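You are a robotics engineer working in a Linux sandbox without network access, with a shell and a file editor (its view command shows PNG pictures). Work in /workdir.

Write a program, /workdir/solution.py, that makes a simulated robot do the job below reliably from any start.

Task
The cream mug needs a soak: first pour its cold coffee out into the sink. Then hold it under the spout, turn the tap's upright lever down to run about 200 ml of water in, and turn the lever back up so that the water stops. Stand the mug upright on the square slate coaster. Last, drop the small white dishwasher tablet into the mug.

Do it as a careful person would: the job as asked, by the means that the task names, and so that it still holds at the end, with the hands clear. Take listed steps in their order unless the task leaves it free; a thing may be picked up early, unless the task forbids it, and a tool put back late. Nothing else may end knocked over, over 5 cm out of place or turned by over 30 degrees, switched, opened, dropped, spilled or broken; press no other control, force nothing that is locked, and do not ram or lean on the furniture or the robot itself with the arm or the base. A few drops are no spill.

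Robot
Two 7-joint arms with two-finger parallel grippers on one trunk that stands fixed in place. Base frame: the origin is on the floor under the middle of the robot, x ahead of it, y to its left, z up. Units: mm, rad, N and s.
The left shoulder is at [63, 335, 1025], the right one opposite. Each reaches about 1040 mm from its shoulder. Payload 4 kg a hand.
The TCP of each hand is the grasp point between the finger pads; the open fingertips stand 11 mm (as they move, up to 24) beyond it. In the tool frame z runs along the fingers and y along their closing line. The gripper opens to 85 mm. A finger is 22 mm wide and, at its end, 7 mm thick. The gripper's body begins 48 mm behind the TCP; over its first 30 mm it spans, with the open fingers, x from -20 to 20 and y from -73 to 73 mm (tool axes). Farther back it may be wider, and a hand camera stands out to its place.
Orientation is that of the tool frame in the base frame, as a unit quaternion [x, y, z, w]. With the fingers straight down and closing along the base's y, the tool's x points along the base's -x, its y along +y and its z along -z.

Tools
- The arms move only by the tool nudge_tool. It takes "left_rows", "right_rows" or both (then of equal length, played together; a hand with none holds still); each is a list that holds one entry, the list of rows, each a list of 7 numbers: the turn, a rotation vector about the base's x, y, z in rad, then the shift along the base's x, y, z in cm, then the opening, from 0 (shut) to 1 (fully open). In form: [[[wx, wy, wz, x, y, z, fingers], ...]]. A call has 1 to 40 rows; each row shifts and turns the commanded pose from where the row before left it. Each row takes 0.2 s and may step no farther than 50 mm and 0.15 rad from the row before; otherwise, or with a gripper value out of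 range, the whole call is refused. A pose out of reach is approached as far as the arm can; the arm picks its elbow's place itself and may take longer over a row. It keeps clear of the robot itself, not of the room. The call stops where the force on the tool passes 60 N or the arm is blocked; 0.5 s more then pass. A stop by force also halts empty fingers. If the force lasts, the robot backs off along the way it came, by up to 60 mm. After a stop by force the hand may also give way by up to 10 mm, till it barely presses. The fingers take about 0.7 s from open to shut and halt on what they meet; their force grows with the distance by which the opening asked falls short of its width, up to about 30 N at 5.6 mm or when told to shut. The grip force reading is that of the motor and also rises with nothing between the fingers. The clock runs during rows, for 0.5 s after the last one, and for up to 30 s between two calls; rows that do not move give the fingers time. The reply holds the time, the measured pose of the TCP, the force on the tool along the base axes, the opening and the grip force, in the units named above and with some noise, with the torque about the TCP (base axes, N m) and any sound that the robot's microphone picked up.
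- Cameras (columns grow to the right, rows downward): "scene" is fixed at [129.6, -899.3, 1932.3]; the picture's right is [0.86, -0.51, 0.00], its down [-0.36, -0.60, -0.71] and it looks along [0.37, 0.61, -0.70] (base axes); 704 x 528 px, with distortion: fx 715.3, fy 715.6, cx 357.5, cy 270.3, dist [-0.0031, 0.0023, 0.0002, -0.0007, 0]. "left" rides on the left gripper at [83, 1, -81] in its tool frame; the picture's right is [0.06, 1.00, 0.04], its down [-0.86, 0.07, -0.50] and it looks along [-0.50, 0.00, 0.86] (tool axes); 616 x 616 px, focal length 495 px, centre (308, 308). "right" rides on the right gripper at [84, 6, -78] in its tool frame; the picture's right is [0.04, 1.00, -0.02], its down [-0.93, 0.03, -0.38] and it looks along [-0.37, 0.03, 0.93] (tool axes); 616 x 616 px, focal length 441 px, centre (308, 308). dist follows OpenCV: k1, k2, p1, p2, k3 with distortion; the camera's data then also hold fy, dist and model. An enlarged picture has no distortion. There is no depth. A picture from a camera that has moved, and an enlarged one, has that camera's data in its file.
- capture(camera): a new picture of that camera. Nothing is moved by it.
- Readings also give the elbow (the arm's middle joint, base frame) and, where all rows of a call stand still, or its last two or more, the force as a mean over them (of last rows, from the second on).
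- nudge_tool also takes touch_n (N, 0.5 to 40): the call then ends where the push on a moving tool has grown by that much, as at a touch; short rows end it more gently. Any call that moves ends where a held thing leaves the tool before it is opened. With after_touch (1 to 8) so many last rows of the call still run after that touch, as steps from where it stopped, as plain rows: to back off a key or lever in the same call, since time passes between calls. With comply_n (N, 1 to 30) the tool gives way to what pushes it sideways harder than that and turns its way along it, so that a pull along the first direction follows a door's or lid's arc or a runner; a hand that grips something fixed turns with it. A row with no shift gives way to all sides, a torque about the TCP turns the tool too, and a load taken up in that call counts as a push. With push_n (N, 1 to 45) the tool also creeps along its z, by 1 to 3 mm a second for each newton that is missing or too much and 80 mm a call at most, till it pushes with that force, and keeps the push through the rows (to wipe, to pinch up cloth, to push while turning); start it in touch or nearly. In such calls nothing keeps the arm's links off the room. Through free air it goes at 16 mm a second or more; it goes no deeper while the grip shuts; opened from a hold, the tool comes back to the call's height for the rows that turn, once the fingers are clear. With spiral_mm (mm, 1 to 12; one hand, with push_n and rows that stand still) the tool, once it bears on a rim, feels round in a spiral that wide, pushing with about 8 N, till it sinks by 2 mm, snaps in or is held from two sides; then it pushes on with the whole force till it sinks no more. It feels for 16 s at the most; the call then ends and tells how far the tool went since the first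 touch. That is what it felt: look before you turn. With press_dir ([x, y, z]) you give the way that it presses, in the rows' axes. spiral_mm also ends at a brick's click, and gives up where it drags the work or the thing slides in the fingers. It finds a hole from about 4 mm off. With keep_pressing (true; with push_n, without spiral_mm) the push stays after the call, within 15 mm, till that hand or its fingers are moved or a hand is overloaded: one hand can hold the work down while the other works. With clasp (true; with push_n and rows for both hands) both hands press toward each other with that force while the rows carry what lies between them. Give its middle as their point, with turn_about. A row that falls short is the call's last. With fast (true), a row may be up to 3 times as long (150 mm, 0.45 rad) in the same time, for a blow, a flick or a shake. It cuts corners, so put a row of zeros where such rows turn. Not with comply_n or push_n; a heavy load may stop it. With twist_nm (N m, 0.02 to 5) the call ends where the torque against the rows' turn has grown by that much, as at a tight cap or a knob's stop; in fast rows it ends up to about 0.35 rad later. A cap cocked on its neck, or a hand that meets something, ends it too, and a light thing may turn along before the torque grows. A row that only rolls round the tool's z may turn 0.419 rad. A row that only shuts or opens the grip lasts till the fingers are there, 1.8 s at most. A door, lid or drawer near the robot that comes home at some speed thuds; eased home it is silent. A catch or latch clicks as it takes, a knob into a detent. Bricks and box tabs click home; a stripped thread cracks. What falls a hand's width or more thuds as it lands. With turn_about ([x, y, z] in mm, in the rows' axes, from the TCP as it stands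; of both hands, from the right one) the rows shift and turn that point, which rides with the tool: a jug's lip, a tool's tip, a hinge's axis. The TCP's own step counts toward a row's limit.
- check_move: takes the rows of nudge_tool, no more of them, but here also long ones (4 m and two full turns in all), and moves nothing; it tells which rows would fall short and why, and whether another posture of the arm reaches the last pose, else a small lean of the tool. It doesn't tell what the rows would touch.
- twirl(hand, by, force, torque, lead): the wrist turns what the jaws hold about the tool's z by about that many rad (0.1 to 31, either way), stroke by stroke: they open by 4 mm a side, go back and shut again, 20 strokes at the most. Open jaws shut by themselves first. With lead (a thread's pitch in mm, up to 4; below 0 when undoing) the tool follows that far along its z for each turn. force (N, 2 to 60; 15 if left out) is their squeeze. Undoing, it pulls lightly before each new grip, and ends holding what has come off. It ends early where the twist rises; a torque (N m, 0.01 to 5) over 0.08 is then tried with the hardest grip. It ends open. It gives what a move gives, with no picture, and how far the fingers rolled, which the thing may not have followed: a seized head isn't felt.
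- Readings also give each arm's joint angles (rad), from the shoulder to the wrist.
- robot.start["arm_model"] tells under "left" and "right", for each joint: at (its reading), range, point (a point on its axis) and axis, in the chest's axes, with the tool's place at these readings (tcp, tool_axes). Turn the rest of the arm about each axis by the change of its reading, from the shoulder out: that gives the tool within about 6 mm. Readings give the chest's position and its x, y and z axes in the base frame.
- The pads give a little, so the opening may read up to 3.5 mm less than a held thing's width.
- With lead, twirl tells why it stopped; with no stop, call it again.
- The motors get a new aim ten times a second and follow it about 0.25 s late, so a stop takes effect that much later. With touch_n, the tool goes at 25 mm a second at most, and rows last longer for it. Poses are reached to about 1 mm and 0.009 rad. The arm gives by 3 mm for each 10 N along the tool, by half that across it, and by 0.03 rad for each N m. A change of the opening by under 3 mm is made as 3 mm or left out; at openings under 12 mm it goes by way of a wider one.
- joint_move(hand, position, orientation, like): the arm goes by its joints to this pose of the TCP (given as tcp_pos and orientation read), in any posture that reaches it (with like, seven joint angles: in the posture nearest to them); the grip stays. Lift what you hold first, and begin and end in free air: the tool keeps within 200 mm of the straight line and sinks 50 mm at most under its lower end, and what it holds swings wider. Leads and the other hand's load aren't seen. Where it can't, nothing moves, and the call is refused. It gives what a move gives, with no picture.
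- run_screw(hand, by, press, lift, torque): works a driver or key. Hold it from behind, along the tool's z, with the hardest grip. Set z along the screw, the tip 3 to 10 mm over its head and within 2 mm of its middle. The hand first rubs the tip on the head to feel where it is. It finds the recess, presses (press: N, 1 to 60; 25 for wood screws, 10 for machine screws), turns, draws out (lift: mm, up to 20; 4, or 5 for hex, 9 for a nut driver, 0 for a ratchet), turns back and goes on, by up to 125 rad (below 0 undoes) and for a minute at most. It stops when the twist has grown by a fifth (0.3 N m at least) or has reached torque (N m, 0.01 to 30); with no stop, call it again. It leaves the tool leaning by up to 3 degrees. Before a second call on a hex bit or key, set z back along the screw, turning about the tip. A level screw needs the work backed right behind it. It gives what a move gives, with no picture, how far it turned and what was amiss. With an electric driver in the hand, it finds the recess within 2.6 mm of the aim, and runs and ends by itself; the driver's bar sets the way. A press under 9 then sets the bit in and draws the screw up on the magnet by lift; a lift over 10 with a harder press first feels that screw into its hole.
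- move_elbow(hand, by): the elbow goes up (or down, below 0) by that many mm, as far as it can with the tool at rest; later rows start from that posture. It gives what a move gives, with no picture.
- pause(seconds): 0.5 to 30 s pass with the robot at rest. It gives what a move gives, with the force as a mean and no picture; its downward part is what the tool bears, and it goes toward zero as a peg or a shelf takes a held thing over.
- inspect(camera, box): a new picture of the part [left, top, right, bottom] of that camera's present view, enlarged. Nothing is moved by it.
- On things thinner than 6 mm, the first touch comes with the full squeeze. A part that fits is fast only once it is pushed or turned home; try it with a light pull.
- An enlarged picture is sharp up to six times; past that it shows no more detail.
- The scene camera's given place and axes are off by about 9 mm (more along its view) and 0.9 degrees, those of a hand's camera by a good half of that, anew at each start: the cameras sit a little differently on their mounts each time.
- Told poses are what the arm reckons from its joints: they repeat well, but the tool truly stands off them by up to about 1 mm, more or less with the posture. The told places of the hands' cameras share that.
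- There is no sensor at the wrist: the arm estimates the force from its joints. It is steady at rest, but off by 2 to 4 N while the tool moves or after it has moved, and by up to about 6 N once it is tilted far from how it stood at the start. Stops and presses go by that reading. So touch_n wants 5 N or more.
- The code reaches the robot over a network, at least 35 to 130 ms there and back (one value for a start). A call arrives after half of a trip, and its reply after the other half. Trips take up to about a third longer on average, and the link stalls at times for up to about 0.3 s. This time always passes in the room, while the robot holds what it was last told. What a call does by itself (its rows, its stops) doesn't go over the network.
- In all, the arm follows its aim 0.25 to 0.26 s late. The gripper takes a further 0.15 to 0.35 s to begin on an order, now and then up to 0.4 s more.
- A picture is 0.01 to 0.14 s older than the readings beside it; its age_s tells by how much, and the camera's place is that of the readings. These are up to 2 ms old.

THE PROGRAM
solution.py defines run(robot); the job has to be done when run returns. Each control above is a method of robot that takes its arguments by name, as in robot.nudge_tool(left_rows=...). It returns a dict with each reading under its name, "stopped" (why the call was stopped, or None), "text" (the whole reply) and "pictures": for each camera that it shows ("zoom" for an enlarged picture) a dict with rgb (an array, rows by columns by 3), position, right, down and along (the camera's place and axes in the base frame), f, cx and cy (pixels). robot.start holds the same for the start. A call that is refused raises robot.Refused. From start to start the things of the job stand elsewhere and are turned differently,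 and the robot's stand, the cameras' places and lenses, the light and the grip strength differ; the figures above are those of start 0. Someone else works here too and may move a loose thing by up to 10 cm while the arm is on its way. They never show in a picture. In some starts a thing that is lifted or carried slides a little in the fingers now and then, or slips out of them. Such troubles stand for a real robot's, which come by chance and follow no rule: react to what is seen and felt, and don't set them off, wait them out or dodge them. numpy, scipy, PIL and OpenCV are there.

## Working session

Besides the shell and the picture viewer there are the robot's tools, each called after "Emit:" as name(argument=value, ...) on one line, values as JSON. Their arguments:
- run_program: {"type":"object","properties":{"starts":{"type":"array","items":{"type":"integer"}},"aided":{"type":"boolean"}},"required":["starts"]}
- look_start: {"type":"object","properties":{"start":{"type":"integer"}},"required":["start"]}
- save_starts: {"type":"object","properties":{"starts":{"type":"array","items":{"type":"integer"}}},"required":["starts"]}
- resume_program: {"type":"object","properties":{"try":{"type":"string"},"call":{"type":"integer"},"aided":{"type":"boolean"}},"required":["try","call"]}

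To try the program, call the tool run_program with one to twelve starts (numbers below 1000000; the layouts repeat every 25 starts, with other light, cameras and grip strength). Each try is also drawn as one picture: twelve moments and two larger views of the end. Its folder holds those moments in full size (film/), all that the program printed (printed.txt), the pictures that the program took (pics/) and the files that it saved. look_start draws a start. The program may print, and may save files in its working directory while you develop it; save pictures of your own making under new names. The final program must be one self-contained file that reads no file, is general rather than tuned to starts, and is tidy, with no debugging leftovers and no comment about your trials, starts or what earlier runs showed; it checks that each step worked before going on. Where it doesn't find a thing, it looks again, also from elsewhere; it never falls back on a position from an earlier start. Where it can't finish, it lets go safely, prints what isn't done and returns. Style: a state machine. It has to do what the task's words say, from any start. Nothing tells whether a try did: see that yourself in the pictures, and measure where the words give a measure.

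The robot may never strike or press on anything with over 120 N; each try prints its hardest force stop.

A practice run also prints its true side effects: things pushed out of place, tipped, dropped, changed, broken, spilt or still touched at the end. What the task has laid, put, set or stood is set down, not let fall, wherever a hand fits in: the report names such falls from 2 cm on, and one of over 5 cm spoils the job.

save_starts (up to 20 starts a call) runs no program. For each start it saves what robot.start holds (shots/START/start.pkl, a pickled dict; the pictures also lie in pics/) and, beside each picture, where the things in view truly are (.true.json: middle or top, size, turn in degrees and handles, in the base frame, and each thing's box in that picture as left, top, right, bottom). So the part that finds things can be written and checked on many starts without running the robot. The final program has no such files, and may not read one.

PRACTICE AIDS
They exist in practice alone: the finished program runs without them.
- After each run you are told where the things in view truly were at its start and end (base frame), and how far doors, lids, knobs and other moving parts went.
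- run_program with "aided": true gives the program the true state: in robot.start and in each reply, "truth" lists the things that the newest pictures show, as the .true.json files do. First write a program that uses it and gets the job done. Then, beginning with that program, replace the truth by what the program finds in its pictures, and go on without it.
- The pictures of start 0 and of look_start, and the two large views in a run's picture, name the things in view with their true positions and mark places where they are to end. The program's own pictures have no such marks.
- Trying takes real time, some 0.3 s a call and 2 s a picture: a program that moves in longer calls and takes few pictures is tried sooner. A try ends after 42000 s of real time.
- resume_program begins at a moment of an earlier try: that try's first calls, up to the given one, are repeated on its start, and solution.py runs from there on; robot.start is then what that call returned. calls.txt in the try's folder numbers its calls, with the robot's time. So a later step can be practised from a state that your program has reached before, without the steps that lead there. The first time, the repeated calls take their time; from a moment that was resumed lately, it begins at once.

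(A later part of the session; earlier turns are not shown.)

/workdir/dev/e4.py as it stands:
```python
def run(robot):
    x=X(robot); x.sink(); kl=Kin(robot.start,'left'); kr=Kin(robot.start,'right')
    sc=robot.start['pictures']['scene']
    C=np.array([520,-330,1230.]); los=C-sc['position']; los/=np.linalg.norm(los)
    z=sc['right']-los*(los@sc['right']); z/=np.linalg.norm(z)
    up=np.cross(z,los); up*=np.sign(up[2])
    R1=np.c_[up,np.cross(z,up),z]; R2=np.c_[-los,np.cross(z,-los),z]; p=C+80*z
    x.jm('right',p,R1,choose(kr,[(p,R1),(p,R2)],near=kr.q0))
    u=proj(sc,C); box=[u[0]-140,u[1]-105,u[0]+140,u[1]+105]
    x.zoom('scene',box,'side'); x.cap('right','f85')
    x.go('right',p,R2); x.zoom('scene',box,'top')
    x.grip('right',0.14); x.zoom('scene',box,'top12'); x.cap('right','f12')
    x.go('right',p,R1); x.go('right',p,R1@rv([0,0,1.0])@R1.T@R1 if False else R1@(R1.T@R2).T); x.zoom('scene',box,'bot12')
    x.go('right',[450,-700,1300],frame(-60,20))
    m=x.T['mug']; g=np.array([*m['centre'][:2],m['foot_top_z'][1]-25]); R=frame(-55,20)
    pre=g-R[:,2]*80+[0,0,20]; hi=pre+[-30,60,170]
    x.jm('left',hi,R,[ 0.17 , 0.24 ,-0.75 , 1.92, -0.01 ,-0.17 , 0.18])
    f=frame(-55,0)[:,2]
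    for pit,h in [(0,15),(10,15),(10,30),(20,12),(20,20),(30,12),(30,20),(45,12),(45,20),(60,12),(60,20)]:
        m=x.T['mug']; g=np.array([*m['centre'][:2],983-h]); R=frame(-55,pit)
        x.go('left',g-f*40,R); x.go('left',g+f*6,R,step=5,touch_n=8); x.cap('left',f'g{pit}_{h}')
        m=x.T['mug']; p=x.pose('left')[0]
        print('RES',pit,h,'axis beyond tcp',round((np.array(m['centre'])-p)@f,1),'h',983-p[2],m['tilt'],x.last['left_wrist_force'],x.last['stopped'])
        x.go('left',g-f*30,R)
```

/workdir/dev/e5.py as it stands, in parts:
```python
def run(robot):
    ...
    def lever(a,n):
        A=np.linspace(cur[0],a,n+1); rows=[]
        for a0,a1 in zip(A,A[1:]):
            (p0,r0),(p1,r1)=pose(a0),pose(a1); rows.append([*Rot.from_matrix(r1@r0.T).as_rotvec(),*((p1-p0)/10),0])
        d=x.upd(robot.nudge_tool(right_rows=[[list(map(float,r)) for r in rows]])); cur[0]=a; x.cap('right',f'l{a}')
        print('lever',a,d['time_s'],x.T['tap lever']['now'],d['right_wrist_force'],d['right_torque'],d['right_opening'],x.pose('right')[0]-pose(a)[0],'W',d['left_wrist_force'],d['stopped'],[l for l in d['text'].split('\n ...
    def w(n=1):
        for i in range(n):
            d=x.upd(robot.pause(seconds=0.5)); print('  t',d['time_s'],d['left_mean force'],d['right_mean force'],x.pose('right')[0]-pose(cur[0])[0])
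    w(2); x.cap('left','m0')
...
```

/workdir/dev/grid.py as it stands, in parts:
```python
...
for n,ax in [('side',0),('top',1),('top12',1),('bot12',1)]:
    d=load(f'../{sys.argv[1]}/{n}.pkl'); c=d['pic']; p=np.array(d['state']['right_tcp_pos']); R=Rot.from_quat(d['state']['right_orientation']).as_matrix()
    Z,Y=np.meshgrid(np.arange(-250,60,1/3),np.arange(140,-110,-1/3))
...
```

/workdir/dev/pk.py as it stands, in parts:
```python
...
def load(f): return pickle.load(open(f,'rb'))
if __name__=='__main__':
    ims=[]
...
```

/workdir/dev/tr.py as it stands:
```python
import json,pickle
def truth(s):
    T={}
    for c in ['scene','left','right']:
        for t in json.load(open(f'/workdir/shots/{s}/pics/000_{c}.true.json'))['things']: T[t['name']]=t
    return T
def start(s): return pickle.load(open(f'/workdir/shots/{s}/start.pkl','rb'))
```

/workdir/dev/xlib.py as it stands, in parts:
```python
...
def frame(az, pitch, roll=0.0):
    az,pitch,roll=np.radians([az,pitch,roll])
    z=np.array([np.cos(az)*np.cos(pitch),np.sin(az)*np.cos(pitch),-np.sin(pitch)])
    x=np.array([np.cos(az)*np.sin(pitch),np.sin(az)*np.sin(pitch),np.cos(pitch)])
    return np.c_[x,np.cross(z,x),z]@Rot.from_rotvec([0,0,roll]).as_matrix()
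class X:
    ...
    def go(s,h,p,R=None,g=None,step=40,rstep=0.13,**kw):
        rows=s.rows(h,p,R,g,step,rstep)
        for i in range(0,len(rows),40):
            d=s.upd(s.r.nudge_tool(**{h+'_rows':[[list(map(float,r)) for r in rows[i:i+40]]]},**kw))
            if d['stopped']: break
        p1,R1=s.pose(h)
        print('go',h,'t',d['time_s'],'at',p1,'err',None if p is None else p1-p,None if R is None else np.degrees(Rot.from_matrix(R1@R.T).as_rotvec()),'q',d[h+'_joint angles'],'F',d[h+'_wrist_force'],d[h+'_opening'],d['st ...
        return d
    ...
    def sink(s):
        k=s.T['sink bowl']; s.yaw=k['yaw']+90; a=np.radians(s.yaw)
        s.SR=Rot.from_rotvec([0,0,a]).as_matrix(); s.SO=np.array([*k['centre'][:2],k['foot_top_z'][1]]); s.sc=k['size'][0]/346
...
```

View /workdir/dev/m.png

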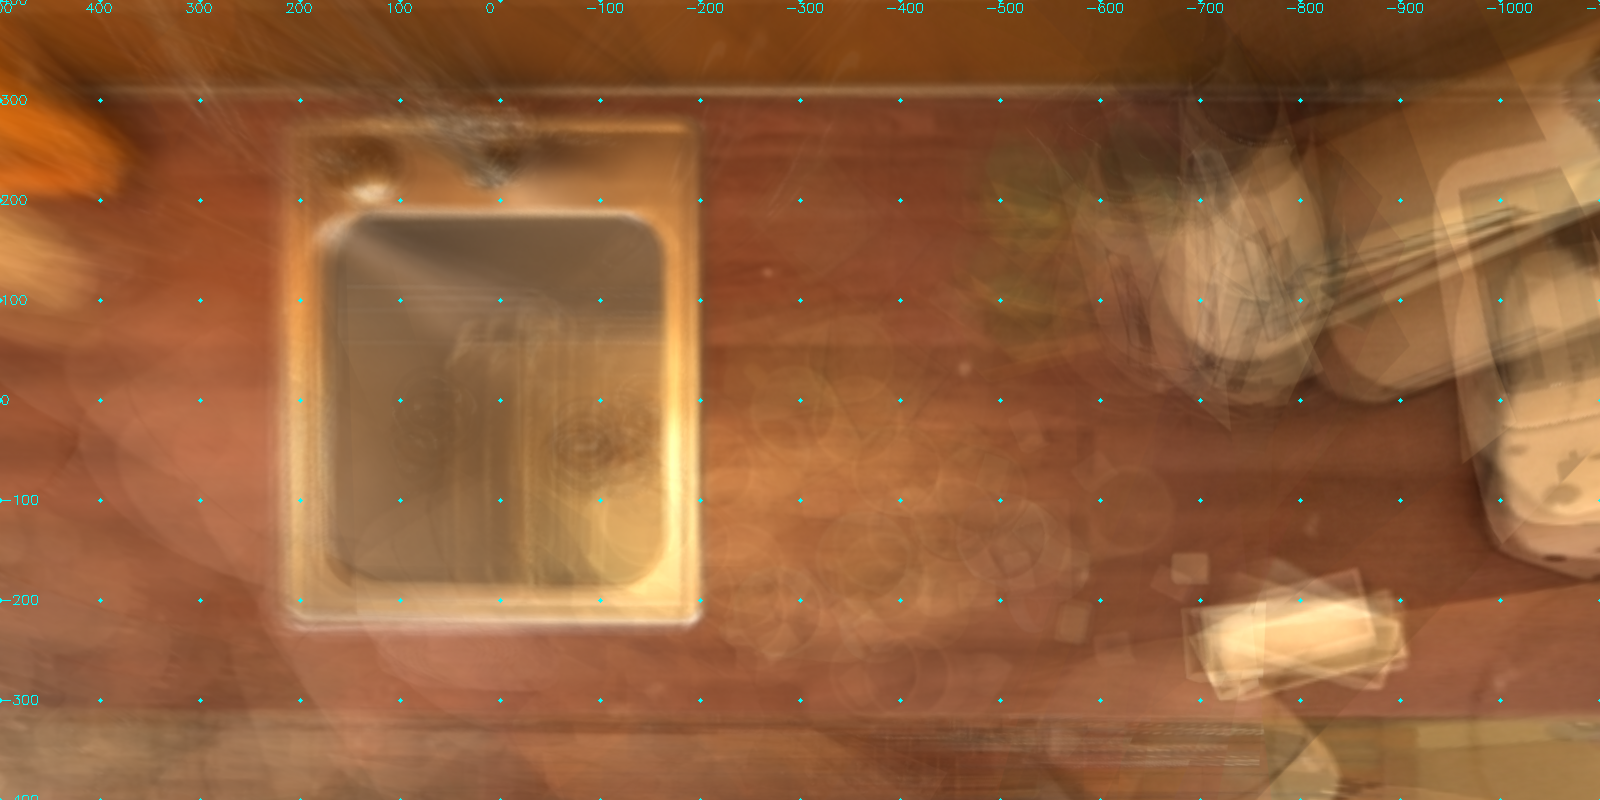

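```bash
cd /workdir/dev; cat > p1_base.py <<'E'
"""Soak the mug: pour its coffee out, run in 200 ml of water, stand it on the coaster, add the tablet.

Units are mm, rad, N and s. A pose is the array (x, y, z, azimuth, pitch, roll) of a TCP in the
base frame: the fingers point along the azimuth and dip by the pitch, and with no roll the hand
camera is on top. The job itself is the state machine in class Job, at the end of the file.
"""
import itertools
import time
from dataclasses import dataclass, replace
from enum import Enum, auto

import cv2
import numpy as np
from scipy import ndimage
from scipy.spatial.transform import Rotation

DEG = np.pi / 180
UP = np.array([0.0, 0.0, 1.0])
HANDS = ("left", "right")
FULL_OPENING = 85.0


class Setback(Exception):
    """A step did not work as planned."""


# ---------------------------------------------------------------------------------- geometry

def norm(v):
    return np.linalg.norm(v, axis=-1)


def unit(v):
    return v / np.maximum(norm(v), 1e-9)[..., None]


def wrap(angle):
    return (angle + np.pi) % (2 * np.pi) - np.pi


def rotation(vector):
    return cv2.Rodrigues(np.asarray(vector, float))[0]


def turn_between(axes_from, axes_to):
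    return Rotation.from_matrix(axes_to @ np.swapaxes(axes_from, -1, -2)).as_rotvec()


def heading(azimuth):
    return np.stack([np.cos(azimuth), np.sin(azimuth), np.zeros_like(azimuth)], -1)


def azimuth_of(v):
    return np.arctan2(v[..., 1], v[..., 0])


def combinations(*values):
    """Every combination of the given values, as one array for each argument."""
    return np.array(list(itertools.product(*values)), float).T


def make_pose(position, azimuth, pitch, roll=0.0):
    position = np.asarray(position, float)
    return np.stack(np.broadcast_arrays(*np.moveaxis(position, -1, 0), azimuth, pitch, roll), -1)


def tool_axes(pose):
    """The tool's x, y and z axes as the columns of a matrix."""
    ahead, pitch, roll = heading(pose[..., 3]), pose[..., 4:5], pose[..., 5:6]
    z = ahead * np.cos(pitch) - UP * np.sin(pitch)
    x = ahead * np.sin(pitch) + UP * np.cos(pitch)
    y = np.cross(z, x)
    return np.stack([x * np.cos(roll) + y * np.sin(roll), y * np.cos(roll) - x * np.sin(roll), z], -1)


def moved(pose, shift=0.0, back=0.0, roll=0.0):
    """The pose shifted in the base frame, drawn back along the fingers and rolled about them."""
    pose = np.array(pose, float)
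    pose[..., :3] += shift - back * tool_axes(pose)[..., 2]
    pose[..., 5] += roll
    return pose


def from_tool(pose, points):
    return pose[..., None, :3] + points @ np.swapaxes(tool_axes(pose), -1, -2)


def box_distance(points, low, high):
    outside = np.maximum(np.asarray(low) - points, points - np.asarray(high))
    return norm(np.maximum(outside, 0)) + np.minimum(outside.max(-1), 0)


def post_distance(points, top, radius):
    """Distance to an upright cylinder, given by the middle of its top."""
    side, above = norm(points[..., :2] - top[:2]) - radius, points[..., 2] - top[2]
    return np.hypot(np.maximum(side, 0), np.maximum(above, 0)) + np.minimum(np.maximum(side, above), 0)


def ball_gap(balls, others):
    """The least gap between two sets of balls (x, y, z, radius)."""
    a, b = balls[..., :, None, :], others[..., None, :, :]
    return (norm(a[..., :3] - b[..., :3]) - a[..., 3] - b[..., 3]).min((-1, -2))


# ------------------------------------------------------------------------------ the workplace

@dataclass
class Kitchen:
    """The sink's frame: from the bowl's middle at worktop height, u to the wall, v to the left.

    The constants are the proportions of the fittings at scale 1; place, turn and scale are measured.
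    """
    origin: np.ndarray
    yaw: float
    scale: float

    FRONT, WALL = -318.0, 310.0
    BOWL_HALF, BOWL_CORNER, BOWL_DEPTH = (185.0, 168.0), 45.0, 170.0
    OUTLET = (43.0, 0.0, 235.0)
    COLUMN_U, ARCH_Z, TUBE = 233.0, 270.0, 12.0
    LEVER_PIVOT, LEVER_GRIP = (233.0, -64.5, 53.0), (233.0, -64.5, 138.0)
    FIXED_BOXES = (
        ((-60, -3000, 520), (400, 3000, 2000)),     # wall cupboards
        ((-365, -3000, -2000), (400, 3000, -260)),  # fronts
        ((-365, -3000, -260), (-300, 3000, -50)),   # their handles
        ((100, 290, 0), (400, 3000, 420)),          # soap and board
        ((-230, 620, 0), (400, 3000, 200)),         # pot
        ((-170, -3000, 0), (400, -900, 240)),       # toaster
        ((210, -80, 0), (256, 160, 75)),            # tap body and plug
    )

    @property
    def top(self):
        return self.origin[2]

    @property
    def axes(self):
        return rotation(UP * self.yaw)

    def point(self, uvz):
        return self.origin + self.scale * np.asarray(uvz, float) @ self.axes.T

    def local(self, points):
        return (points - self.origin) @ self.axes / self.scale

    def clearance(self, points):
        """Distance from the points to the furniture and the tap (without its lever)."""
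        p = self.local(points)
        u, v, z = np.moveaxis(p, -1, 0)
        core = np.array(self.BOWL_HALF) - self.BOWL_CORNER
        in_bowl = self.BOWL_CORNER - box_distance(p[..., :2], -core, core)
        aside = np.maximum(np.maximum(in_bowl + 0.08 * np.minimum(z, 0), self.FRONT - u), 0)
        worktop = np.where(aside > 0, np.hypot(aside, np.maximum(z, 0)), z)
        bend = (self.COLUMN_U - self.OUTLET[0]) / 2
        across = u - self.OUTLET[0] - bend
        ring = np.hypot(across, np.maximum(z - self.ARCH_Z, 0)) - bend
        under = np.where(across < 0, np.maximum(self.OUTLET[2] - z, 0), 0)
        gaps = [worktop, z + self.BOWL_DEPTH, self.WALL - u, np.sqrt(ring ** 2 + v ** 2 + under ** 2) - self.TUBE]
        gaps += [box_distance(p, low, high) for low, high in self.FIXED_BOXES]
        return self.scale * np.min(gaps, 0)


@dataclass
class Mug:
    foot: np.ndarray    # middle of its underside
    handle: float       # azimuth
    scale: float

    RADIUS, BORE, HEIGHT, FLOOR = 39.0, 35.0, 95.0, 6.0
    HANDLE = ((46, 78), (60, 78), (71, 66), (72, 50), (64, 33), (48, 24))   # out from the axis, up

    @property
    def rim(self):
        return self.foot + UP * self.HEIGHT * self.scale

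    @property
    def radius(self):
        return self.RADIUS * self.scale

    def handle_points(self, azimuth):
        """The handle's middle line, from the foot, for any array of azimuths."""
        out, up = self.scale * np.array(self.HANDLE, float).T
        return heading(np.asarray(azimuth))[..., None, :] * out[:, None] + UP * up[:, None]

    def posts(self):
        return [(self.rim, self.radius), (self.rim + self.scale * (60 * heading(self.handle) - 10 * UP), 18.0)]


@dataclass
class Block:
    """A box that lies flat on the worktop."""
    top: np.ndarray     # middle of its upper face
    yaw: float          # azimuth of its first side
    size: np.ndarray

    def posts(self):
        return [(self.top, norm(self.size[:2]) / 2)]


COASTER_SIZE = np.array([98.0, 98.0, 6.0])
TABLET_SIZE = np.array([26.0, 36.0, 16.0])


@dataclass
class Obstacles:
    kitchen: Kitchen
    posts: list                 # loose things, as upright cylinders (top, radius)
    balls: np.ndarray = None    # the other arm

    def gap(self, balls):
        points = balls[..., :3]
        gaps = [self.kitchen.clearance(points)] + [post_distance(points, *post) for post in self.posts]
        gap = (np.min(gaps, 0) - balls[..., 3]).min(-1)
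        return gap if self.balls is None else np.minimum(gap, ball_gap(balls, self.balls))


E
cat > p2_arm.py <<'E'
# ------------------------------------------------------------------------------------ the arms

def hand_balls(opening):
    """Balls (x, y, z, radius) in the tool frame that cover the hand, but for its fingertips."""
    half = opening / 2
    paired = [(0, half + 7, -12, 12), (0, half + 20, -36, 15), (0, 57, -66, 16), (0, 50, -86, 16),
              (0, 26, -78, 23), (62, 32, -150, 22)]
    single = [(0, 0, -70, 24), (0, 0, -120, 39), (0, 0, -155, 40), (0, 0, -190, 40), (0, 0, -228, 40),
              (0, 0, -266, 46), (-39, 0, -97, 18), (-39, 0, -111, 18), (83, 0, -97, 23), (55, 0, -112, 13),
              (62, 0, -150, 22)]
    return np.array(paired + [(x, -y, z, r) for x, y, z, r in paired] + single, float)


def placed(pose, balls):
    """Balls of the tool frame, taken to the base frame for any array of poses."""
    centres = from_tool(pose, balls[:, :3])
    return np.concatenate([centres, np.broadcast_to(balls[:, 3:], centres.shape[:-1] + (1,))], -1)


class Link:
    """The connection to the robot; keeps the newest readings."""

    def __init__(self, robot):
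        self.robot = robot
        self.readings = dict(robot.start)

    def call(self, control, **arguments):
        try:
            reply = getattr(self.robot, control)(**arguments)
        except self.robot.Refused as refusal:
            raise Setback(f"{control} was refused: {refusal}") from refusal
        self.readings.update(reply)
        return reply

    @property
    def clock(self):
        return self.readings["time_s"]


class Arm:
    """One arm: its kinematics, the planning of its paths, and their execution."""
    UPPER, FORE, HAND = 420.8, 314.4, 309.5
    BRISK, SMOOTH, SLOW = (42.0, 0.13), (24.0, 0.08), (10.0, 0.05)      # most shift and turn in a row

    def __init__(self, link, name):
        self.link, self.name = link, name
        self.side = 1 if name == "left" else -1
        model = link.readings["arm_model"][name]
        chest, axes = np.array(link.readings["chest position"]), np.array(link.readings["chest axes"])
        self.model_angles = np.array(model["at"])
        self.low, self.high = np.array(model["range"]).T
        self.joint_points = chest + np.array(model["point"]) @ axes
        self.joint_axes = unit(np.array(model["axis"]) @ axes)
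        self.model_tcp = chest + np.array(model["tcp"]) @ axes
        self.model_tool = (np.array(model["tool_axes"]) @ axes).T
        self.shoulder = np.append(self.joint_points[0, :2], self.joint_points[1, 2])
        self.attitude = np.array([azimuth_of(self.axes[:, 0] + self.axes[:, 2]), np.arcsin(-self.axes[2, 2]), 0.0])
        self.grip = 1.0
        self.load = np.zeros((0, 4))        # balls of what it holds, in the tool frame

    def reading(self, what):
        return np.array(self.link.readings[f"{self.name}_{what}"], float)

    @property
    def tcp(self):
        return self.reading("tcp_pos")

    @property
    def axes(self):
        return np.clip(Rotation.from_quat(self.reading("orientation")).as_matrix(), -1, 1)

    @property
    def pose(self):
        return np.append(self.tcp, self.attitude)

    @property
    def opening(self):
        return float(self.reading("opening"))

    def bearing(self, position):
        return azimuth_of(position[..., :3] - self.shoulder)

    # Kinematics

    def forward(self, angles):
        """TCP, tool axes, and each joint's point and axis."""
        turn, shift, points, axes = np.eye(3), np.zeros(3), [], []
        for point, axis, change in zip(self.joint_points, self.joint_axes, angles - self.model_angles):
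            points.append(turn @ point + shift)
            axes.append(turn @ axis)
            turn = turn @ rotation(axis * change)
            shift = points[-1] - turn @ point
        return turn @ self.model_tcp + shift, turn @ self.model_tool, np.array(points), np.array(axes)

    def inverse(self, angles, pose, rounds=12):
        """The least change of the joints that gives the pose, as the arm's controller makes it.

        Returns the angles, the elbow's place and the remaining error.
        """
        wanted = tool_axes(pose)
        for _ in range(rounds):
            tcp, tool, points, axes = self.forward(angles)
            error = np.append(pose[:3] - tcp, 300 * turn_between(tool, wanted))
            if norm(error) < 0.3:
                break
            jacobian = np.vstack([np.cross(axes, tcp - points).T, 300 * axes.T])
            step = jacobian.T @ np.linalg.solve(jacobian @ jacobian.T + 40 * np.eye(6), error)
            angles = np.clip(angles + step * min(1, 0.3 / np.abs(step).max()), self.low + 0.03, self.high - 0.03)
        return angles, points[3], norm(error)

    def high_elbow(self, poses):
        """The highest place of the elbow, and the wrist's place, for any array of poses."""
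        wrist = poses[..., :3] - self.HAND * tool_axes(poses)[..., 2]
        span = norm(wrist - self.shoulder)[..., None]
        along = (wrist - self.shoulder) / span
        out = np.clip((self.UPPER ** 2 - self.FORE ** 2 + span ** 2) / (2 * span), -self.UPPER, self.UPPER)
        rise = np.sqrt(self.UPPER ** 2 - out ** 2) * unit(UP - along * along[..., 2:])
        return self.shoulder + out * along + rise, wrist

    def easy_posture(self, pose):
        """Joint angles for the pose with the elbow high and the wrist unwound."""
        elbow, wrist = self.high_elbow(pose)
        bearing = self.bearing(wrist)
        leans = [np.arctan2(v @ heading(bearing), v[2])
                 for v in (elbow - self.shoulder, wrist - elbow, pose[:3] - wrist)]
        swing = bearing * np.sign(self.joint_axes[0, 2])
        seed = np.array([swing, leans[0], 0, leans[1] - leans[0], 0, wrap(leans[2] - leans[1]), 0])
        return self.inverse(seed, pose, 40)[0]

    def balls(self, poses, elbows, opening, load):
        """Balls that cover the arm, its hand and its load."""
        wrist = poses[..., :3] - self.HAND * tool_axes(poses)[..., 2]
        limbs = [(wrist + share * (elbows - wrist), radius)
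                 for share, radius in ((0, 58), (0.2, 48), (0.4, 44), (0.6, 46), (0.8, 52), (1, 66))]
        limbs += [(elbows + share * (self.shoulder - elbows), 56) for share in (0.2, 0.4, 0.6, 0.8)]
        limbs = np.stack([np.concatenate([c, np.full(c.shape[:-1] + (1,), r)], -1) for c, r in limbs], -2)
        return np.concatenate([placed(poses, np.vstack([hand_balls(opening), load])), limbs], -2)

    def present_balls(self):
        return self.balls(self.pose, self.reading("elbow"), self.opening, self.load)

    def planned_balls(self, poses, opening=FULL_OPENING, load=np.zeros((0, 4))):
        return self.balls(poses, self.high_elbow(poses)[0], opening, load)

    def strain(self, poses, obstacles, opening=FULL_OPENING, load=np.zeros((0, 4))):
        """A cost for each pose: 0 if easy, more near the arm's limits or obstacles, inf beyond them."""
        elbow, wrist = self.high_elbow(poses)
        offset = wrist - self.shoulder
        slack = self.UPPER + self.FORE - norm(offset)
        near = np.minimum(norm(offset) - 270, norm(offset[..., :2]) - 130)
        bend = np.arccos(np.clip((unit(wrist - elbow) * unit(poses[..., :3] - wrist)).sum(-1), -1, 1))
        twist = np.abs(wrap(poses[..., 3] - self.bearing(wrist)))
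        able = ((slack > 1.5) & (near > 0) & (bend < 110 * DEG) & (twist < 150 * DEG)
                & (np.abs(self.bearing(wrist)) < 125 * DEG) & (norm(wrist[..., :2]) > 220))
        gap = np.full(slack.shape, -1.0)
        gap[able] = obstacles.gap(self.balls(poses[able], elbow[able], opening, load))
        cost = (0.5 * np.exp(-np.maximum(slack, 0) / 15) + 0.4 * np.exp(-np.maximum(near, 0) / 50)
                + np.exp(-np.maximum(gap, 0) / 12) + 0.4 * (bend / (110 * DEG)) ** 4 + 0.06 * twist ** 2)
        return np.where(gap > 3, cost, np.inf)

    # Paths: a path is a list of legs, a leg an array with the pose after each row

    def leg(self, start, end, pace, swing=False):
        """An eased straight move, or with swing one that circles the shoulder."""
        start, end = (np.concatenate([p[:3], [self.bearing(p) + wrap(p[3] - self.bearing(p))], p[4:]])
                      for p in (start, end))

        def sample(share):
            poses = start + share[:, None] * (end - start)
            if swing:
                radius, bearing = (np.interp(share, (0, 1), ends) for ends in (
                    norm(np.array([start, end])[:, :2] - self.shoulder[:2]), self.bearing(np.array([start, end]))))
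                poses[:, :2] = (self.shoulder + radius[:, None] * heading(bearing))[:, :2]
            return poses

        probe = sample(np.linspace(0, 1, 11))
        axes = tool_axes(probe)
        rows = 10 * max(norm(np.diff(probe[:, :3], axis=0)).max() / pace[0],
                        norm(turn_between(axes[:-1], axes[1:])).max() / pace[1])
        count = int(np.ceil(rows)) + (2 if rows > 0.7 else 1)
        speed = np.minimum(np.minimum(np.arange(1, count + 1), np.arange(count, 0, -1)), 3)
        return sample(np.cumsum(speed) / speed.sum())

    def straight(self, poses, pace, start=None):
        poses = [self.pose if start is None else start, *poses]
        return [self.leg(a, b, pace) for a, b in zip(poses, poses[1:])]

    def rehearse(self, poses):
        """The elbow's places along the poses from the present posture, or None if the arm can't follow."""
        angles, elbows = self.reading("joint angles"), []
        for pose in poses:
            after, elbow, error = self.inverse(angles, pose)
            if error > 2.5 or np.abs(after - angles).max() > 0.7:
                return None
            angles = after
            elbows.append(elbow)
        return np.array(elbows)

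    def detours(self, goal, pace):
        start = self.pose
        yield self.straight([goal], pace)
        for (lift, tuck), swing in itertools.product(
                ((0, 0), (0, 50), (50, 30), (0, 130), (110, 80), (60, 220), (190, 150), (190, 320)), (False, True)):
            height = max(start[2], goal[2]) + lift
            out, back = (moved(p, UP * (height - p[2]) - tuck * heading(self.bearing(p))
                               * np.clip(norm(p[:2] - self.shoulder[:2]) / 400 - 1.1, 0, 1)) for p in (start, goal))
            yield [self.leg(a, b, pace, round_about)
                   for a, b, round_about in ((start, out, False), (out, back, swing), (back, goal, False))
                   if norm(a - b) > 1e-3]

    def route(self, goal, obstacles, then=(), pace=BRISK):
        """A clear path to the goal, from which the arm can go straight on through `then`; or None."""
        opening = max(self.opening, self.grip * FULL_OPENING)
        for path in self.detours(goal, pace):
            poses = np.vstack([self.pose, *path])
            way = np.append(0, np.cumsum(norm(np.diff(poses[:, :3], axis=0))))

            def is_clear(elbows):
                gap = obstacles.gap(self.balls(poses, elbows, opening, self.load))
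                return np.all(gap + 3 > np.minimum(22, np.minimum(gap[0] + way / 8, gap[-1] + (way[-1] - way) / 8)))

            if not is_clear(self.high_elbow(poses)[0]):
                continue
            onward = np.vstack([goal, *self.straight(then, self.BRISK, goal)])
            elbows = self.rehearse(np.vstack([poses, onward]))
            if elbows is None or not is_clear(elbows[:len(poses)]):
                continue
            limbs = self.balls(onward, elbows[len(poses):], opening, self.load)[:, -10:]
            if obstacles.gap(limbs).min() > 3:
                return path
        return None

    # Execution

    def send(self, rows, **options):
        rows = [[*map(float, row), float(self.grip)] for row in rows]
        return self.link.call("nudge_tool", **{f"{self.name}_rows": [rows]}, **options)

    def follow(self, path, aim=None, **options):
        """Runs a path, from the measured pose or else from the given last aim. Returns why it stopped early."""
        calls = []
        for leg in path:
            for part in np.array_split(leg, -(-len(leg) // 38)):
                if calls and len(calls[-1]) + len(part) <= 38:
                    calls[-1] = np.vstack([calls[-1], part])
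                else:
                    calls.append(part)
        for poses in calls:
            position, axes = (self.tcp, self.axes) if aim is None else (aim[:3], tool_axes(aim))
            axes = np.concatenate([axes[None], tool_axes(poses)])
            shifts = np.diff(np.vstack([position, poses[:, :3]]), axis=0)
            stopped = self.send(np.hstack([turn_between(axes[:-1], axes[1:]), shifts / 10]), **options)["stopped"]
            off = norm(poses[:, :3] - self.tcp) + 200 * norm(turn_between(axes[1:], self.axes))
            self.attitude = poses[np.argmin(off) if stopped else -1, 3:].copy()
            if stopped:
                return stopped
            if aim is None and off[-1] > 20:
                return "the hand fell short of its aim"
            aim = None if aim is None else poses[-1]
        return None

    def run(self, path):
        stopped = self.follow(path)
        if stopped:
            raise Setback(f"the {self.name} arm stopped: {stopped}")

    def go(self, *poses, pace=SMOOTH):
        self.run(self.straight(poses, pace))

    def feel(self, pose, force):
        """Moves slowly toward the pose; returns why it ended early, as at a touch."""
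        return self.follow(self.straight([pose], (4.0, 0.03)), touch_n=force)

    def set_opening(self, width):
        self.grip = float(np.clip(width / FULL_OPENING, 0, 1))
        self.send(np.zeros((1, 6)))
        return self.opening

    def raise_elbow(self, tolerance=50):
        sag = self.high_elbow(self.pose)[0][2] - self.reading("elbow")[2]
        if sag > tolerance:
            self.link.call("move_elbow", hand=self.name, by=float(sag))
        return sag > tolerance

    def unwind(self, pose):
        """Goes by the joints to a pose in free air, in its easy posture."""
        posture = self.easy_posture(pose)
        if np.abs(posture - self.reading("joint angles")).max() < 0.6 and norm(pose[:3] - self.tcp) < 10:
            return
        reply = self.link.call("joint_move", hand=self.name, position=pose[:3].tolist(), like=posture.tolist(),
                               orientation=Rotation.from_matrix(tool_axes(pose)).as_quat().tolist())
        if reply["stopped"]:
            raise Setback(f"the {self.name} arm stopped: {reply['stopped']}")
        self.attitude = pose[3:].copy()


E
cat > p4_plan.py <<'E'
# ------------------------------------------------------------------------------------ planning

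GRIP_DEPTH = 28.0       # from the mug's rim down to the TCP
STAND_OFF = 70.0        # from a grip back to the pose of the last look
LIFT = 38.0
LEVER_OPENING = 32.0
LEVER_ANGLE = 26 * DEG


def mug_lead(pitch):
    """How far the mug's axis lies ahead of the TCP; the flattest grip is the one for a long reach."""
    return np.where(pitch < 15 * DEG, 7.0, 3.0)


def mug_grip(mug, foot, azimuth, pitch):
    """The pose that holds the mug by its body when its foot is at the given place."""
    return make_pose(foot + UP * (Mug.HEIGHT * mug.scale - GRIP_DEPTH) - mug_lead(pitch) * heading(azimuth),
                     azimuth, pitch)


def mug_balls(mug, pitch, handle):
    """Balls in the tool frame that cover the held mug; handle is its azimuth from the hand's."""
    grip = mug_grip(mug, np.zeros(3), 0.0, pitch)
    ring = (mug.radius - 8) * heading(np.arange(8) * np.pi / 4)
    centres = np.vstack([ring + 8 * UP, ring + mug.rim - mug.foot - 8 * UP, mug.handle_points(handle)])
    return np.column_stack([(centres - grip[:3]) @ tool_axes(grip), np.full(len(centres), 9.0)])


def lever_pose(kitchen, grip, aim, angle):
    """The grip on the lever carried round its pivot by `aim`, with the pads flat on a rod that leans by `angle`."""
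    axis = -kitchen.axes[:, 1]
    spoke = kitchen.point(Kitchen.LEVER_GRIP) - kitchen.point(Kitchen.LEVER_PIVOT)
    rod = rotation(axis * angle)[:, 2] @ tool_axes(grip)
    return moved(grip, rotation(axis * aim) @ spoke - spoke, roll=np.arctan2(rod[..., 1], rod[..., 0]))


def best(costs, count):
    """The indices of the lowest finite costs, in order."""
    order = np.argsort(costs, axis=None, kind="stable")[:count]
    return [np.unravel_index(i, costs.shape) for i in order if np.isfinite(costs.flat[i])]


def lever_grips(arm, obstacles):
    """Poses that hold the lever, with their costs.

    The lever can be stiffer than the pads' friction, so the hand comes in from the side
    as far as it can: then the pads' faces pull and push.
    """
    kitchen = obstacles.kitchen
    slant, pitch, lead = combinations(np.arange(22, 57, 3) * DEG, np.arange(0, 46, 5) * DEG, (6, 11))
    grips = make_pose(kitchen.point(Kitchen.LEVER_GRIP), kitchen.yaw + slant, pitch)
    grips = moved(grips, back=lead[:, None])
    with_stream = replace(obstacles, posts=obstacles.posts + [(kitchen.point(Kitchen.OUTLET), 12.0)])
    costs = (arm.strain(grips, obstacles, LEVER_OPENING)
             + arm.strain(lever_pose(kitchen, grips, LEVER_ANGLE, LEVER_ANGLE), with_stream, 12.0) / 2
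             + arm.strain(moved(grips, back=STAND_OFF), obstacles, LEVER_OPENING) / 4
             + (np.maximum(45 * DEG - slant, 0) / (18 * DEG)) ** 2 + 0.4 * pitch + 0.03 * (lead - 6))
    keep = [i for i, in best(costs, 60)]
    return grips[keep], costs[keep]


def tap_setups(holder, turner, mug, pitch, obstacles, grips, grip_costs):
    """(cost, pose that holds the mug under the spout, the other hand's grip on the lever), best first."""
    kitchen = obstacles.kitchen
    outlet = kitchen.point(Kitchen.OUTLET)
    turn, height, short = combinations(np.arange(-60, 61, 10) * DEG, (0, -25, -45), (0, 8, 15, 21))
    azimuth = holder.bearing(outlet) + turn
    feet = outlet + UP * (kitchen.top + height - outlet[2])[:, None] - short[:, None] * heading(azimuth)
    holds = mug_grip(mug, feet, azimuth, pitch)
    load = mug_balls(mug, pitch, 0.0)
    hold_costs = holder.strain(holds, obstacles, load=load) + ((short - 4) / 18) ** 2 - height / 400
    keep = [i for i, in best(hold_costs, 40)]
    if not keep or not len(grips):
        return []
    holding = holder.planned_balls(holds[keep], load=load)[:, None]
    gap = np.min([ball_gap(holding, turner.planned_balls(poses, LEVER_OPENING)[None]) for poses in (
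        grips, lever_pose(kitchen, grips, LEVER_ANGLE, LEVER_ANGLE), moved(grips, back=STAND_OFF))], 0)
    costs = np.where(gap > 15, hold_costs[keep, None] + grip_costs + 3 * np.exp(-np.maximum(gap, 0) / 20), np.inf)
    return [(costs[i, j], holds[keep[i]], grips[j]) for i, j in best(costs, 200)]


def pours(arm, mug, pitch, handle, obstacles):
    """(cost, upright pose over the bowl, roll that empties the mug), best first."""
    kitchen = obstacles.kitchen
    u, v, z, turn = combinations((-90, -50, -10), (-40, 10), (70, 90, 115), np.arange(-45, 46, 15) * DEG)
    places = kitchen.point(np.column_stack([u, v, z]))
    poses = make_pose(places, arm.bearing(places) + turn, pitch)
    load = mug_balls(mug, pitch, handle)
    full = np.arccos((np.cos(116 * DEG) - np.sin(pitch) ** 2) / np.cos(pitch) ** 2)
    rolls = (full, -full)
    costs = np.array([np.max([arm.strain(moved(poses, roll=roll * share), obstacles, load=load)
                              for share in (0, 0.35, 0.7, 1)], 0) + z / 200 + np.abs(u + 40) / 400
                      + 0.2 * (roll * np.sin(handle) < 0) for roll in rolls])
    return [(costs[i, j], poses[j], rolls[i]) for i, j in best(costs, 40)]


class Contents(Enum):
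    COFFEE = auto()
    NOTHING = auto()
    WATER = auto()


class MugPlan:
    """The cheapest chain of grips that takes the mug over the bowl, under the spout and to the coaster.

    A grip is a hand, a pitch and the handle's direction in the hand. Where no one grip serves,
    the mug is stood on a free spot and taken anew. Only where the two hands can't reach spout
    and lever at once does it stand in the bowl to be filled.
    """
    PITCHES = {10 * DEG: 0.25, 20 * DEG: 0.0, 30 * DEG: 0.05, 45 * DEG: 0.15, 60 * DEG: 0.15, 75 * DEG: 0.15,
               90 * DEG: 0.15}
    TURNS = np.arange(36) * 10 * DEG
    HERE, COASTER, BOWL, FIRST_FREE = range(4)
    PICK_COST, BOWL_COST = 1.5, 20.0

    def __init__(self, arms, mug, coaster, obstacles):
        self.arms, self.mug = arms, mug
        self.grips = list(itertools.product(HANDS, self.PITCHES))
        kitchen = obstacles.kitchen
        bowl = kitchen.point((Kitchen.OUTLET[0] + 5, 0, -Kitchen.BOWL_DEPTH))
        self.spots = np.array([mug.foot, coaster.top, bowl, *self.free_spots(mug, coaster, obstacles)])
        handles = self.spots[:, None, None] + mug.handle_points(self.TURNS)
        room = obstacles.gap(np.concatenate([handles, np.full(handles.shape[:-1] + (1,), 7.0)], -1))
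        room = np.minimum(room, np.minimum(np.roll(room, 1, 1), np.roll(room, -1, 1)))
        # Tables run over grip, spot, the handle's azimuth there, and its direction in the hand.
        self.take = self.grip_costs(obstacles)
        self.put = self.take + np.where(room > 6, 0, np.inf)[None, :, :, None]

        levers = {hand: lever_grips(arms[hand], obstacles) for hand in HANDS}
        self.levers, self.setups = levers, {}
        pour, fill = np.full((2, len(self.grips), 1), np.inf)
        for g, (hand, pitch) in enumerate(self.grips):
            if pitch < 35 * DEG:
                other = HANDS[1 - HANDS.index(hand)]
                self.setups[g] = tap_setups(arms[hand], arms[other], mug, pitch, obstacles, *levers[other])
                fill[g] = min((way[0] for way in self.setups[g]), default=np.inf)
                pour[g] = min((way[0] for way in pours(arms[hand], mug, pitch, 0.0, obstacles)), default=np.inf)

        self.direct, self.held, self.standing = {}, {}, {}
        self.solve(Contents.WATER, np.full((len(self.grips), len(self.TURNS)), np.inf), {self.COASTER: 0.0})
        from_bowl = self.standing_costs(self.held[Contents.WATER])[self.BOWL]
        self.solve(Contents.NOTHING, fill + self.held[Contents.WATER], {self.BOWL: self.BOWL_COST + from_bowl})
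        self.solve(Contents.COFFEE, pour + self.held[Contents.NOTHING], {})

    @staticmethod
    def free_spots(mug, coaster, obstacles):
        u, v = combinations((-245, -185, -125, -65, -5), (-470, -400, -330, -270, 270, 340))
        spots = obstacles.kitchen.point(np.column_stack([u, v, 0 * u]))
        gaps = [norm(spots[:, :2] - top[:2]) - radius for top, radius in obstacles.posts + coaster.posts()]
        return spots[np.min(gaps, 0) > mug.radius + 30]

    def grip_costs(self, obstacles):
        count = len(self.TURNS)
        hand_turn = (np.arange(count)[:, None] - np.arange(count)) % count
        tips = [(0, y, z, 10) for y in (-47, 47) for z in (-8, 4)]
        table = []
        for hand, pitch in self.grips:
            arm = self.arms[hand]
            poses = mug_grip(self.mug, self.spots[:, None], self.TURNS, pitch)
            reach = np.max([arm.strain(p, obstacles) for p in (
                poses, moved(poses, back=STAND_OFF), moved(poses, UP * LIFT))], 0)
            grip = mug_grip(self.mug, np.zeros(3), 0.0, pitch)
            hand_way = np.vstack([placed(moved(grip, back=back), np.vstack([hand_balls(FULL_OPENING), tips]))
                                  for back in (0, 20, 40)])
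            handles = self.mug.handle_points(self.TURNS)
            gap = ball_gap(np.concatenate([handles, np.full(handles.shape[:-1] + (1,), 7.0)], -1), hand_way)
            in_hand = np.where(gap > 5, 0.6 * np.exp(-np.maximum(gap, 0) / 8), np.inf)
            table.append(reach[:, hand_turn] + in_hand + self.PITCHES[pitch])
        return np.array(table) / 2

    def standing_costs(self, held):
        return (self.take + held[:, None, None, :]).min((0, 3)) + self.PICK_COST

    def solve(self, contents, direct, ends):
        """Costs to go with these contents, from those of acting at once and of the spots that end the stage."""
        standing = np.full((len(self.spots), len(self.TURNS)), np.inf)
        for spot, cost in ends.items():
            standing[spot] = cost
        for _ in range(4):
            held = np.minimum(direct, (self.put + standing[None, :, :, None]).min((1, 2)))
            standing[self.FIRST_FREE:] = self.standing_costs(held)[self.FIRST_FREE:]
        self.direct[contents], self.held[contents], self.standing[contents] = direct, held, standing

    def picks(self, contents):
        """(grip, handle's direction in the hand, hand's azimuth) for taking the mug where it is, best first."""
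        handle = int(np.argmin(np.abs(wrap(self.TURNS - self.mug.handle))))
        costs = self.take[:, self.HERE, handle] + self.held[contents]
        return [(g, turn, self.TURNS[handle] - self.TURNS[turn]) for g, turn in best(costs, 12)]

    def can_act(self, contents, grip, turn):
        """Whether to pour or fill with this grip, rather than change it."""
        direct = self.direct[contents][grip, turn]
        return np.isfinite(direct) and direct <= self.held[contents][grip, turn] + 0.5

    def puts(self, contents, grip, turn):
        """(spot, hand's azimuth) for standing the held mug down, best first."""
        costs = self.put[grip, :, :, turn] + self.standing[contents]
        return [(spot, self.TURNS[handle] - self.TURNS[turn]) for spot, handle in best(costs, 25)]

    def refuges(self, grip, turn):
        """The same for any free spot, whatever is to follow."""
        costs = self.put[grip, self.FIRST_FREE:, :, turn]
        return [(spot + self.FIRST_FREE, self.TURNS[handle] - self.TURNS[turn]) for spot, handle in best(costs, 25)]


def tablet_grips(tablet):
    """Poses that pinch the tablet with the fingertips just off the worktop, and the widths that they meet."""
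    quarter, pitch = combinations(range(4), np.array([90, 75, 60, 45, 32]) * DEG)
    azimuth = tablet.yaw + quarter * np.pi / 2
    lowest = 23.5 * np.sin(pitch) + 10 * np.cos(pitch)
    ahead = 13 * np.cos(pitch) - 4 * np.sin(2 * pitch)
    places = tablet.top + UP * (lowest + 3.5 - tablet.size[2])[:, None] - ahead[:, None] * heading(azimuth)
    return make_pose(places, azimuth, pitch), np.where(quarter % 2, tablet.size[0], tablet.size[1])


def views(arm, camera, target, distance, pitch, obstacles, azimuth=None):
    """(cost, pose) from which the hand's camera looks at the target about as asked, best first."""
    turn, tilt, stretch = combinations(np.arange(-75, 76, 15) * DEG, np.arange(10, 71, 10) * DEG, (0.85, 1, 1.2, 1.5))
    poses = make_pose(np.zeros((len(turn), 3)), arm.bearing(target) + turn, tilt)
    sight = camera.position + (distance * stretch)[:, None] * camera.axes[:, 2]
    poses[:, :3] = target - (tool_axes(poses) @ sight[..., None])[..., 0]
    costs = arm.strain(poses, obstacles) + 2 * (tilt - pitch) ** 2 + 4 * np.log(stretch) ** 2
    costs += 0 if azimuth is None else 0.6 * wrap(poses[:, 3] - azimuth) ** 2
    roomy = (obstacles.gap(arm.planned_balls(poses)) > 45) & (poses[:, 2] > obstacles.kitchen.top + 150)
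    return [(costs[i], poses[i]) for i, in best(np.where(roomy, costs, np.inf), 10)]


E
```

```text
(no output)
```

```bash
cd /workdir/dev; cat > p5_job.py <<'E'
# ------------------------------------------------------------------------------------- the tap

WATER_ML, WATER_LEAST, WATER_MOST = 200.0, 182.0, 232.0
ML_PER_NEWTON = 1000 / 9.81


class Lever:
    """The tap's lever in a hand's grip. Logs its angle over time, since the flow goes with the angle."""
    ROW_S, DELAY_S, STEP = 0.2, 0.25, 5 * DEG

    def __init__(self, arm, kitchen):
        self.arm, self.kitchen = arm, kitchen
        self.idle_force = arm.reading("wrist_force")
        self.grip = self.aimed = arm.pose
        self.aim, self.lag, self.drag = 0.0, 0.0, 0.0
        self.log = []

    def seize(self, angle):
        """Shuts the fingers on the rod, which leans by this angle, and gives way to any side load."""
        width = self.arm.set_opening(0)
        across = self.arm.axes[:, 1]
        load = (self.arm.reading("wrist_force") - self.idle_force) @ across
        if abs(load) > 6:
            self.arm.send([np.append(np.zeros(3), 0.015 * load * across)] + [np.zeros(6)])
        self.aimed = self.arm.pose
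        self.grip = self.aimed - (lever_pose(self.kitchen, self.aimed, angle, 0.0) - self.aimed)
        self.grip[5], self.aim = 0.0, angle
        return 6 < width < 19

    @property
    def angle(self):
        spoke = np.subtract(Kitchen.LEVER_GRIP, Kitchen.LEVER_PIVOT) * self.kitchen.scale
        spoke = spoke + (self.arm.tcp - self.grip[:3]) @ self.kitchen.axes
        return np.arctan2(-spoke[0], spoke[2])

    @property
    def force(self):
        return abs((self.arm.reading("wrist_force") - self.idle_force) @ self.kitchen.axes[:, 0])

    def swing(self, aim):
        """Carries the aim round the pivot; the arm gives under the load, so the lever lags behind."""
        before = self.angle
        aims = np.linspace(self.aim, aim, int(np.ceil(abs(aim - self.aim) / self.STEP + 1e-6)) + 1)

        def angles():
            return np.maximum(np.clip(before, aims - self.lag, aims + self.lag), 0)

        poses = np.array([lever_pose(self.kitchen, self.grip, *pair) for pair in zip(aims, angles())])[1:]
        stopped = self.arm.follow([poses], aim=self.aimed)
        if stopped:
            self.aim, self.aimed = self.angle, self.arm.pose
            raise Setback(f"the lever hand stopped: {stopped}")
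        self.aim, self.aimed = aim, poses[-1]
        if aim > before + 2 * DEG:
            self.lag, self.drag = np.clip(aim - self.angle, 0, 10 * DEG), self.force
        times = self.arm.link.clock - 0.5 + self.DELAY_S - self.ROW_S * np.arange(len(aims))[::-1]
        self.log += list(zip(times, angles()))

    def swept(self, until):
        """The lever's angle summed over time, in rad s."""
        times, angles = np.array(self.log + [(max(until, self.log[-1][0]), self.log[-1][1])]).T
        return np.sum(np.diff(times) * (angles[1:] + angles[:-1]) / 2)

    def closing_sweep(self):
        """What a closing that begins now will add to that sum."""
        speed = self.STEP / self.ROW_S
        return self.angle * (0.1 + self.DELAY_S + (self.aim - self.angle + self.lag + self.angle / 2) / speed)

    def open(self, angle):
        if not self.log:
            self.swing(11 * DEG)
        self.swing(angle + self.lag)

    def shut(self):
        """Pushes the lever up against its stop, then takes the load off."""
        self.swing(-self.lag - 2 * DEG)
        for _ in range(6):
            if self.angle < -3.5 * DEG or (self.angle < DEG and self.force > self.drag + 12) or self.force > 46:
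                break
            self.swing(self.aim - 2 * DEG)
        self.swing(self.angle)


# ------------------------------------------------------------------------------------- the job

@dataclass
class Hold:
    """The mug in a hand: the plan's grip, and where the mug was last seen in the tool frame."""
    arm: Arm
    grip: int
    turn: int
    planned_pitch: float
    rim: np.ndarray
    axis: np.ndarray
    bias: float = 0.0       # of the seen tilt, known from when the mug still stood

    @property
    def pitch(self):
        """The hand's pitch that has the mug upright."""
        return np.arctan2(-self.axis[2], self.axis[0]) - self.bias

    def corrected(self, pose):
        """The pose that has the mug where the planned pose would have had it."""
        rim = pose[:3] + mug_lead(self.planned_pitch) * heading(pose[3]) + GRIP_DEPTH * UP
        pose = make_pose(rim, pose[3], self.pitch)
        return moved(pose, -tool_axes(pose) @ self.rim)

    @property
    def is_poor(self):
        rim = tool_axes(make_pose(np.zeros(3), 0.0, self.pitch)) @ self.rim
        return rim[2] < 12 or rim[0] > 15 or abs(self.pitch - self.planned_pitch) > 14 * DEG


class State(Enum):
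    SURVEY = auto()
    PICK_MUG = auto()
    CARRY_MUG = auto()
    POUR = auto()
    FILL = auto()
    FILL_STANDING = auto()
    SET_DOWN = auto()
    CHECK_MUG = auto()
    PICK_TABLET = auto()
    DROP_TABLET = auto()
    RECOVER = auto()
    DONE = auto()


class Job:
    """Each state is a method of that name, which does its step, checks it and returns the next state."""
    MOST_STEPS, MOST_SETBACKS = 90, 12

    def __init__(self, robot):
        self.link = Link(robot)
        self.arms = {hand: Arm(self.link, hand) for hand in HANDS}
        self.eyes = Eyes(self.link, self.arms)
        self.kitchen = self.mug = self.coaster = self.tablet = None
        self.clutter = []
        self.surveyed = False
        self.parked = set()
        self.plan = self.hold = self.lever = None
        self.tablet_hold = None             # the arm, and the tablet's middle in its tool frame
        self.contents, self.water = Contents.COFFEE, 0.0
        self.flow = 100.0                   # ml/s for each rad of the lever, until it is measured
        self.tap_hand = None                # the hand that opened the tap, until it is seen shut
        self.on_coaster = self.tablet_dropped = self.tablet_in = False

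    def run(self):
        state, setbacks = State.SURVEY, 0
        try:
            for _ in range(self.MOST_STEPS):
                if state is State.DONE or setbacks > self.MOST_SETBACKS:
                    break
                print(f"{self.link.clock:6.1f} s  {state.name}")
                try:
                    state = getattr(self, state.name.lower())()
                except Setback as setback:
                    print(f"          {setback}")
                    state, setbacks = State.RECOVER, setbacks + 1
        finally:
            self.finish()

    # Moving about

    def other(self, arm):
        return self.arms[HANDS[1 - HANDS.index(arm.name)]]

    def obstacles(self, arm=None, without=()):
        loose = [self.mug if self.hold is None else None,
                 None if self.tablet_hold or self.tablet_dropped else self.tablet]
        posts = [post for thing in loose if thing and not any(thing is x for x in without) for post in thing.posts()]
        return Obstacles(self.kitchen, self.clutter + posts, arm and self.other(arm).present_balls())

    def park_pose(self, arm):
        bearing = arm.side * np.clip(arm.side * self.kitchen.yaw + 50 * DEG, 25 * DEG, 90 * DEG)
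        place = arm.shoulder + 400 * heading(bearing)
        return make_pose((place[0], place[1], self.kitchen.top + 330), bearing, 60 * DEG)

    def park(self, arm):
        if arm.name in self.parked:
            return
        pose = self.park_pose(arm)
        path = arm.route(pose, self.obstacles(arm))
        if path is None and arm.raise_elbow(10):
            path = arm.route(pose, self.obstacles(arm))
        if path is None:
            # Else get high and near the shoulder in any attitude; from there the joints may swing freely.
            bearing = arm.bearing(arm.tcp)
            for radius, pitch in itertools.product((430, 520, 600), (arm.pose[4], 50 * DEG, 25 * DEG)):
                place = np.append((arm.shoulder + radius * heading(bearing))[:2], pose[2])
                path = path or arm.route(make_pose(place, arm.pose[3], pitch), self.obstacles(arm))
        if path is None:
            raise Setback(f"no clear way back for the {self.other(self.other(arm)).name} arm")
        arm.run(path)
        arm.unwind(pose)
        self.parked.add(arm.name)

    def travel(self, options, aim, alone=True):
        """Takes the first of the options (arm, goal, poses to follow it, tag) with a clear way; returns its tag."""
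        options = list(options)
        for fresh in (False, True):
            prepared = set()
            for arm, goal, then, tag in options:
                if arm.name not in prepared:
                    prepared.add(arm.name)
                    if alone:
                        self.park(self.other(arm))
                    if fresh and arm.grip > 0:
                        self.park(arm)
                    arm.raise_elbow(10 if fresh else 70)
                pace = Arm.SMOOTH if arm.grip == 0 else Arm.BRISK
                path = arm.route(goal, self.obstacles(arm), then, pace)
                if path is not None:
                    self.parked.discard(arm.name)
                    arm.run(path)
                    return tag
        raise Setback(f"found no clear way {aim}")

    def look_at(self, target, distance, pitch, azimuth=None, hands=HANDS):
        """A picture of the target by the camera of whichever free hand gets the better view."""
        options = [(cost + 0.3 * (hand in self.parked), self.arms[hand], pose) for hand in hands
                   for cost, pose in views(self.arms[hand], self.eyes.mounts[hand], target, distance, pitch,
                                           self.obstacles(), azimuth)]
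        options.sort(key=lambda option: option[0])
        arm = self.travel(((arm, pose, (), arm) for _, arm, pose in options), "to a viewpoint")
        return self.eyes.snap(arm.name)

    def scan(self, stations):
        """Pictures of the worktop beside the sink; a station is (u, v, distance, pitch, azimuth from u)."""
        return [self.look_at(self.kitchen.point((u, v, 0)), distance, pitch * DEG, self.kitchen.yaw + turn * DEG)
                for u, v, distance, pitch, turn in stations]

    def search(self, find, name):
        """Looks for a thing all over the worktop, from other places each time, until it is found."""
        for stations in (((-60, -360, 470, 45, -30), (-80, -540, 470, 45, 10)),
                         ((60, -380, 400, 35, 25), (-170, -360, 400, 55, 0), (-120, -620, 400, 45, -40))):
            thing = find(self.scan(stations) + [self.eyes.snap("scene")])
            if thing:
                return thing
        raise Setback(f"the {name} is not to be seen")

    def hover_pose(self, arm, near):
        """Where to stop for a look on the way to the pose near a thing."""
        inward = -heading(arm.bearing(near))
        poses = np.array([moved(near, 50 * np.cos(near[4]) * UP, back=80), moved(near, 70 * UP + 60 * inward),
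                          moved(near, 70 * UP), moved(near, 30 * UP + 40 * inward), near])
        return poses[np.argmin(np.minimum(arm.strain(poses, self.obstacles()), [9, 9, 9, 9, 5]) + np.arange(5) / 4)]

    def withdraw(self, arm):
        """Draws the open hand back from between things."""
        near = moved(arm.pose, back=STAND_OFF)
        for pose in (near, moved(near, -40 * heading(arm.bearing(near))), moved(arm.pose, 40 * UP)):
            if arm.rehearse(arm.straight([pose], Arm.SMOOTH)[0]) is not None:
                return arm.go(pose, pace=(18.0, 0.1))

    # States

    def survey(self):
        self.kitchen = self.spot_sink()
        for arm in self.arms.values():
            arm.unwind(self.park_pose(arm))
            self.parked.add(arm.name)
        pictures = []
        for turn in (0, 25):
            for hand in HANDS:
                azimuth = self.kitchen.yaw - self.arms[hand].side * (20 + turn) * DEG
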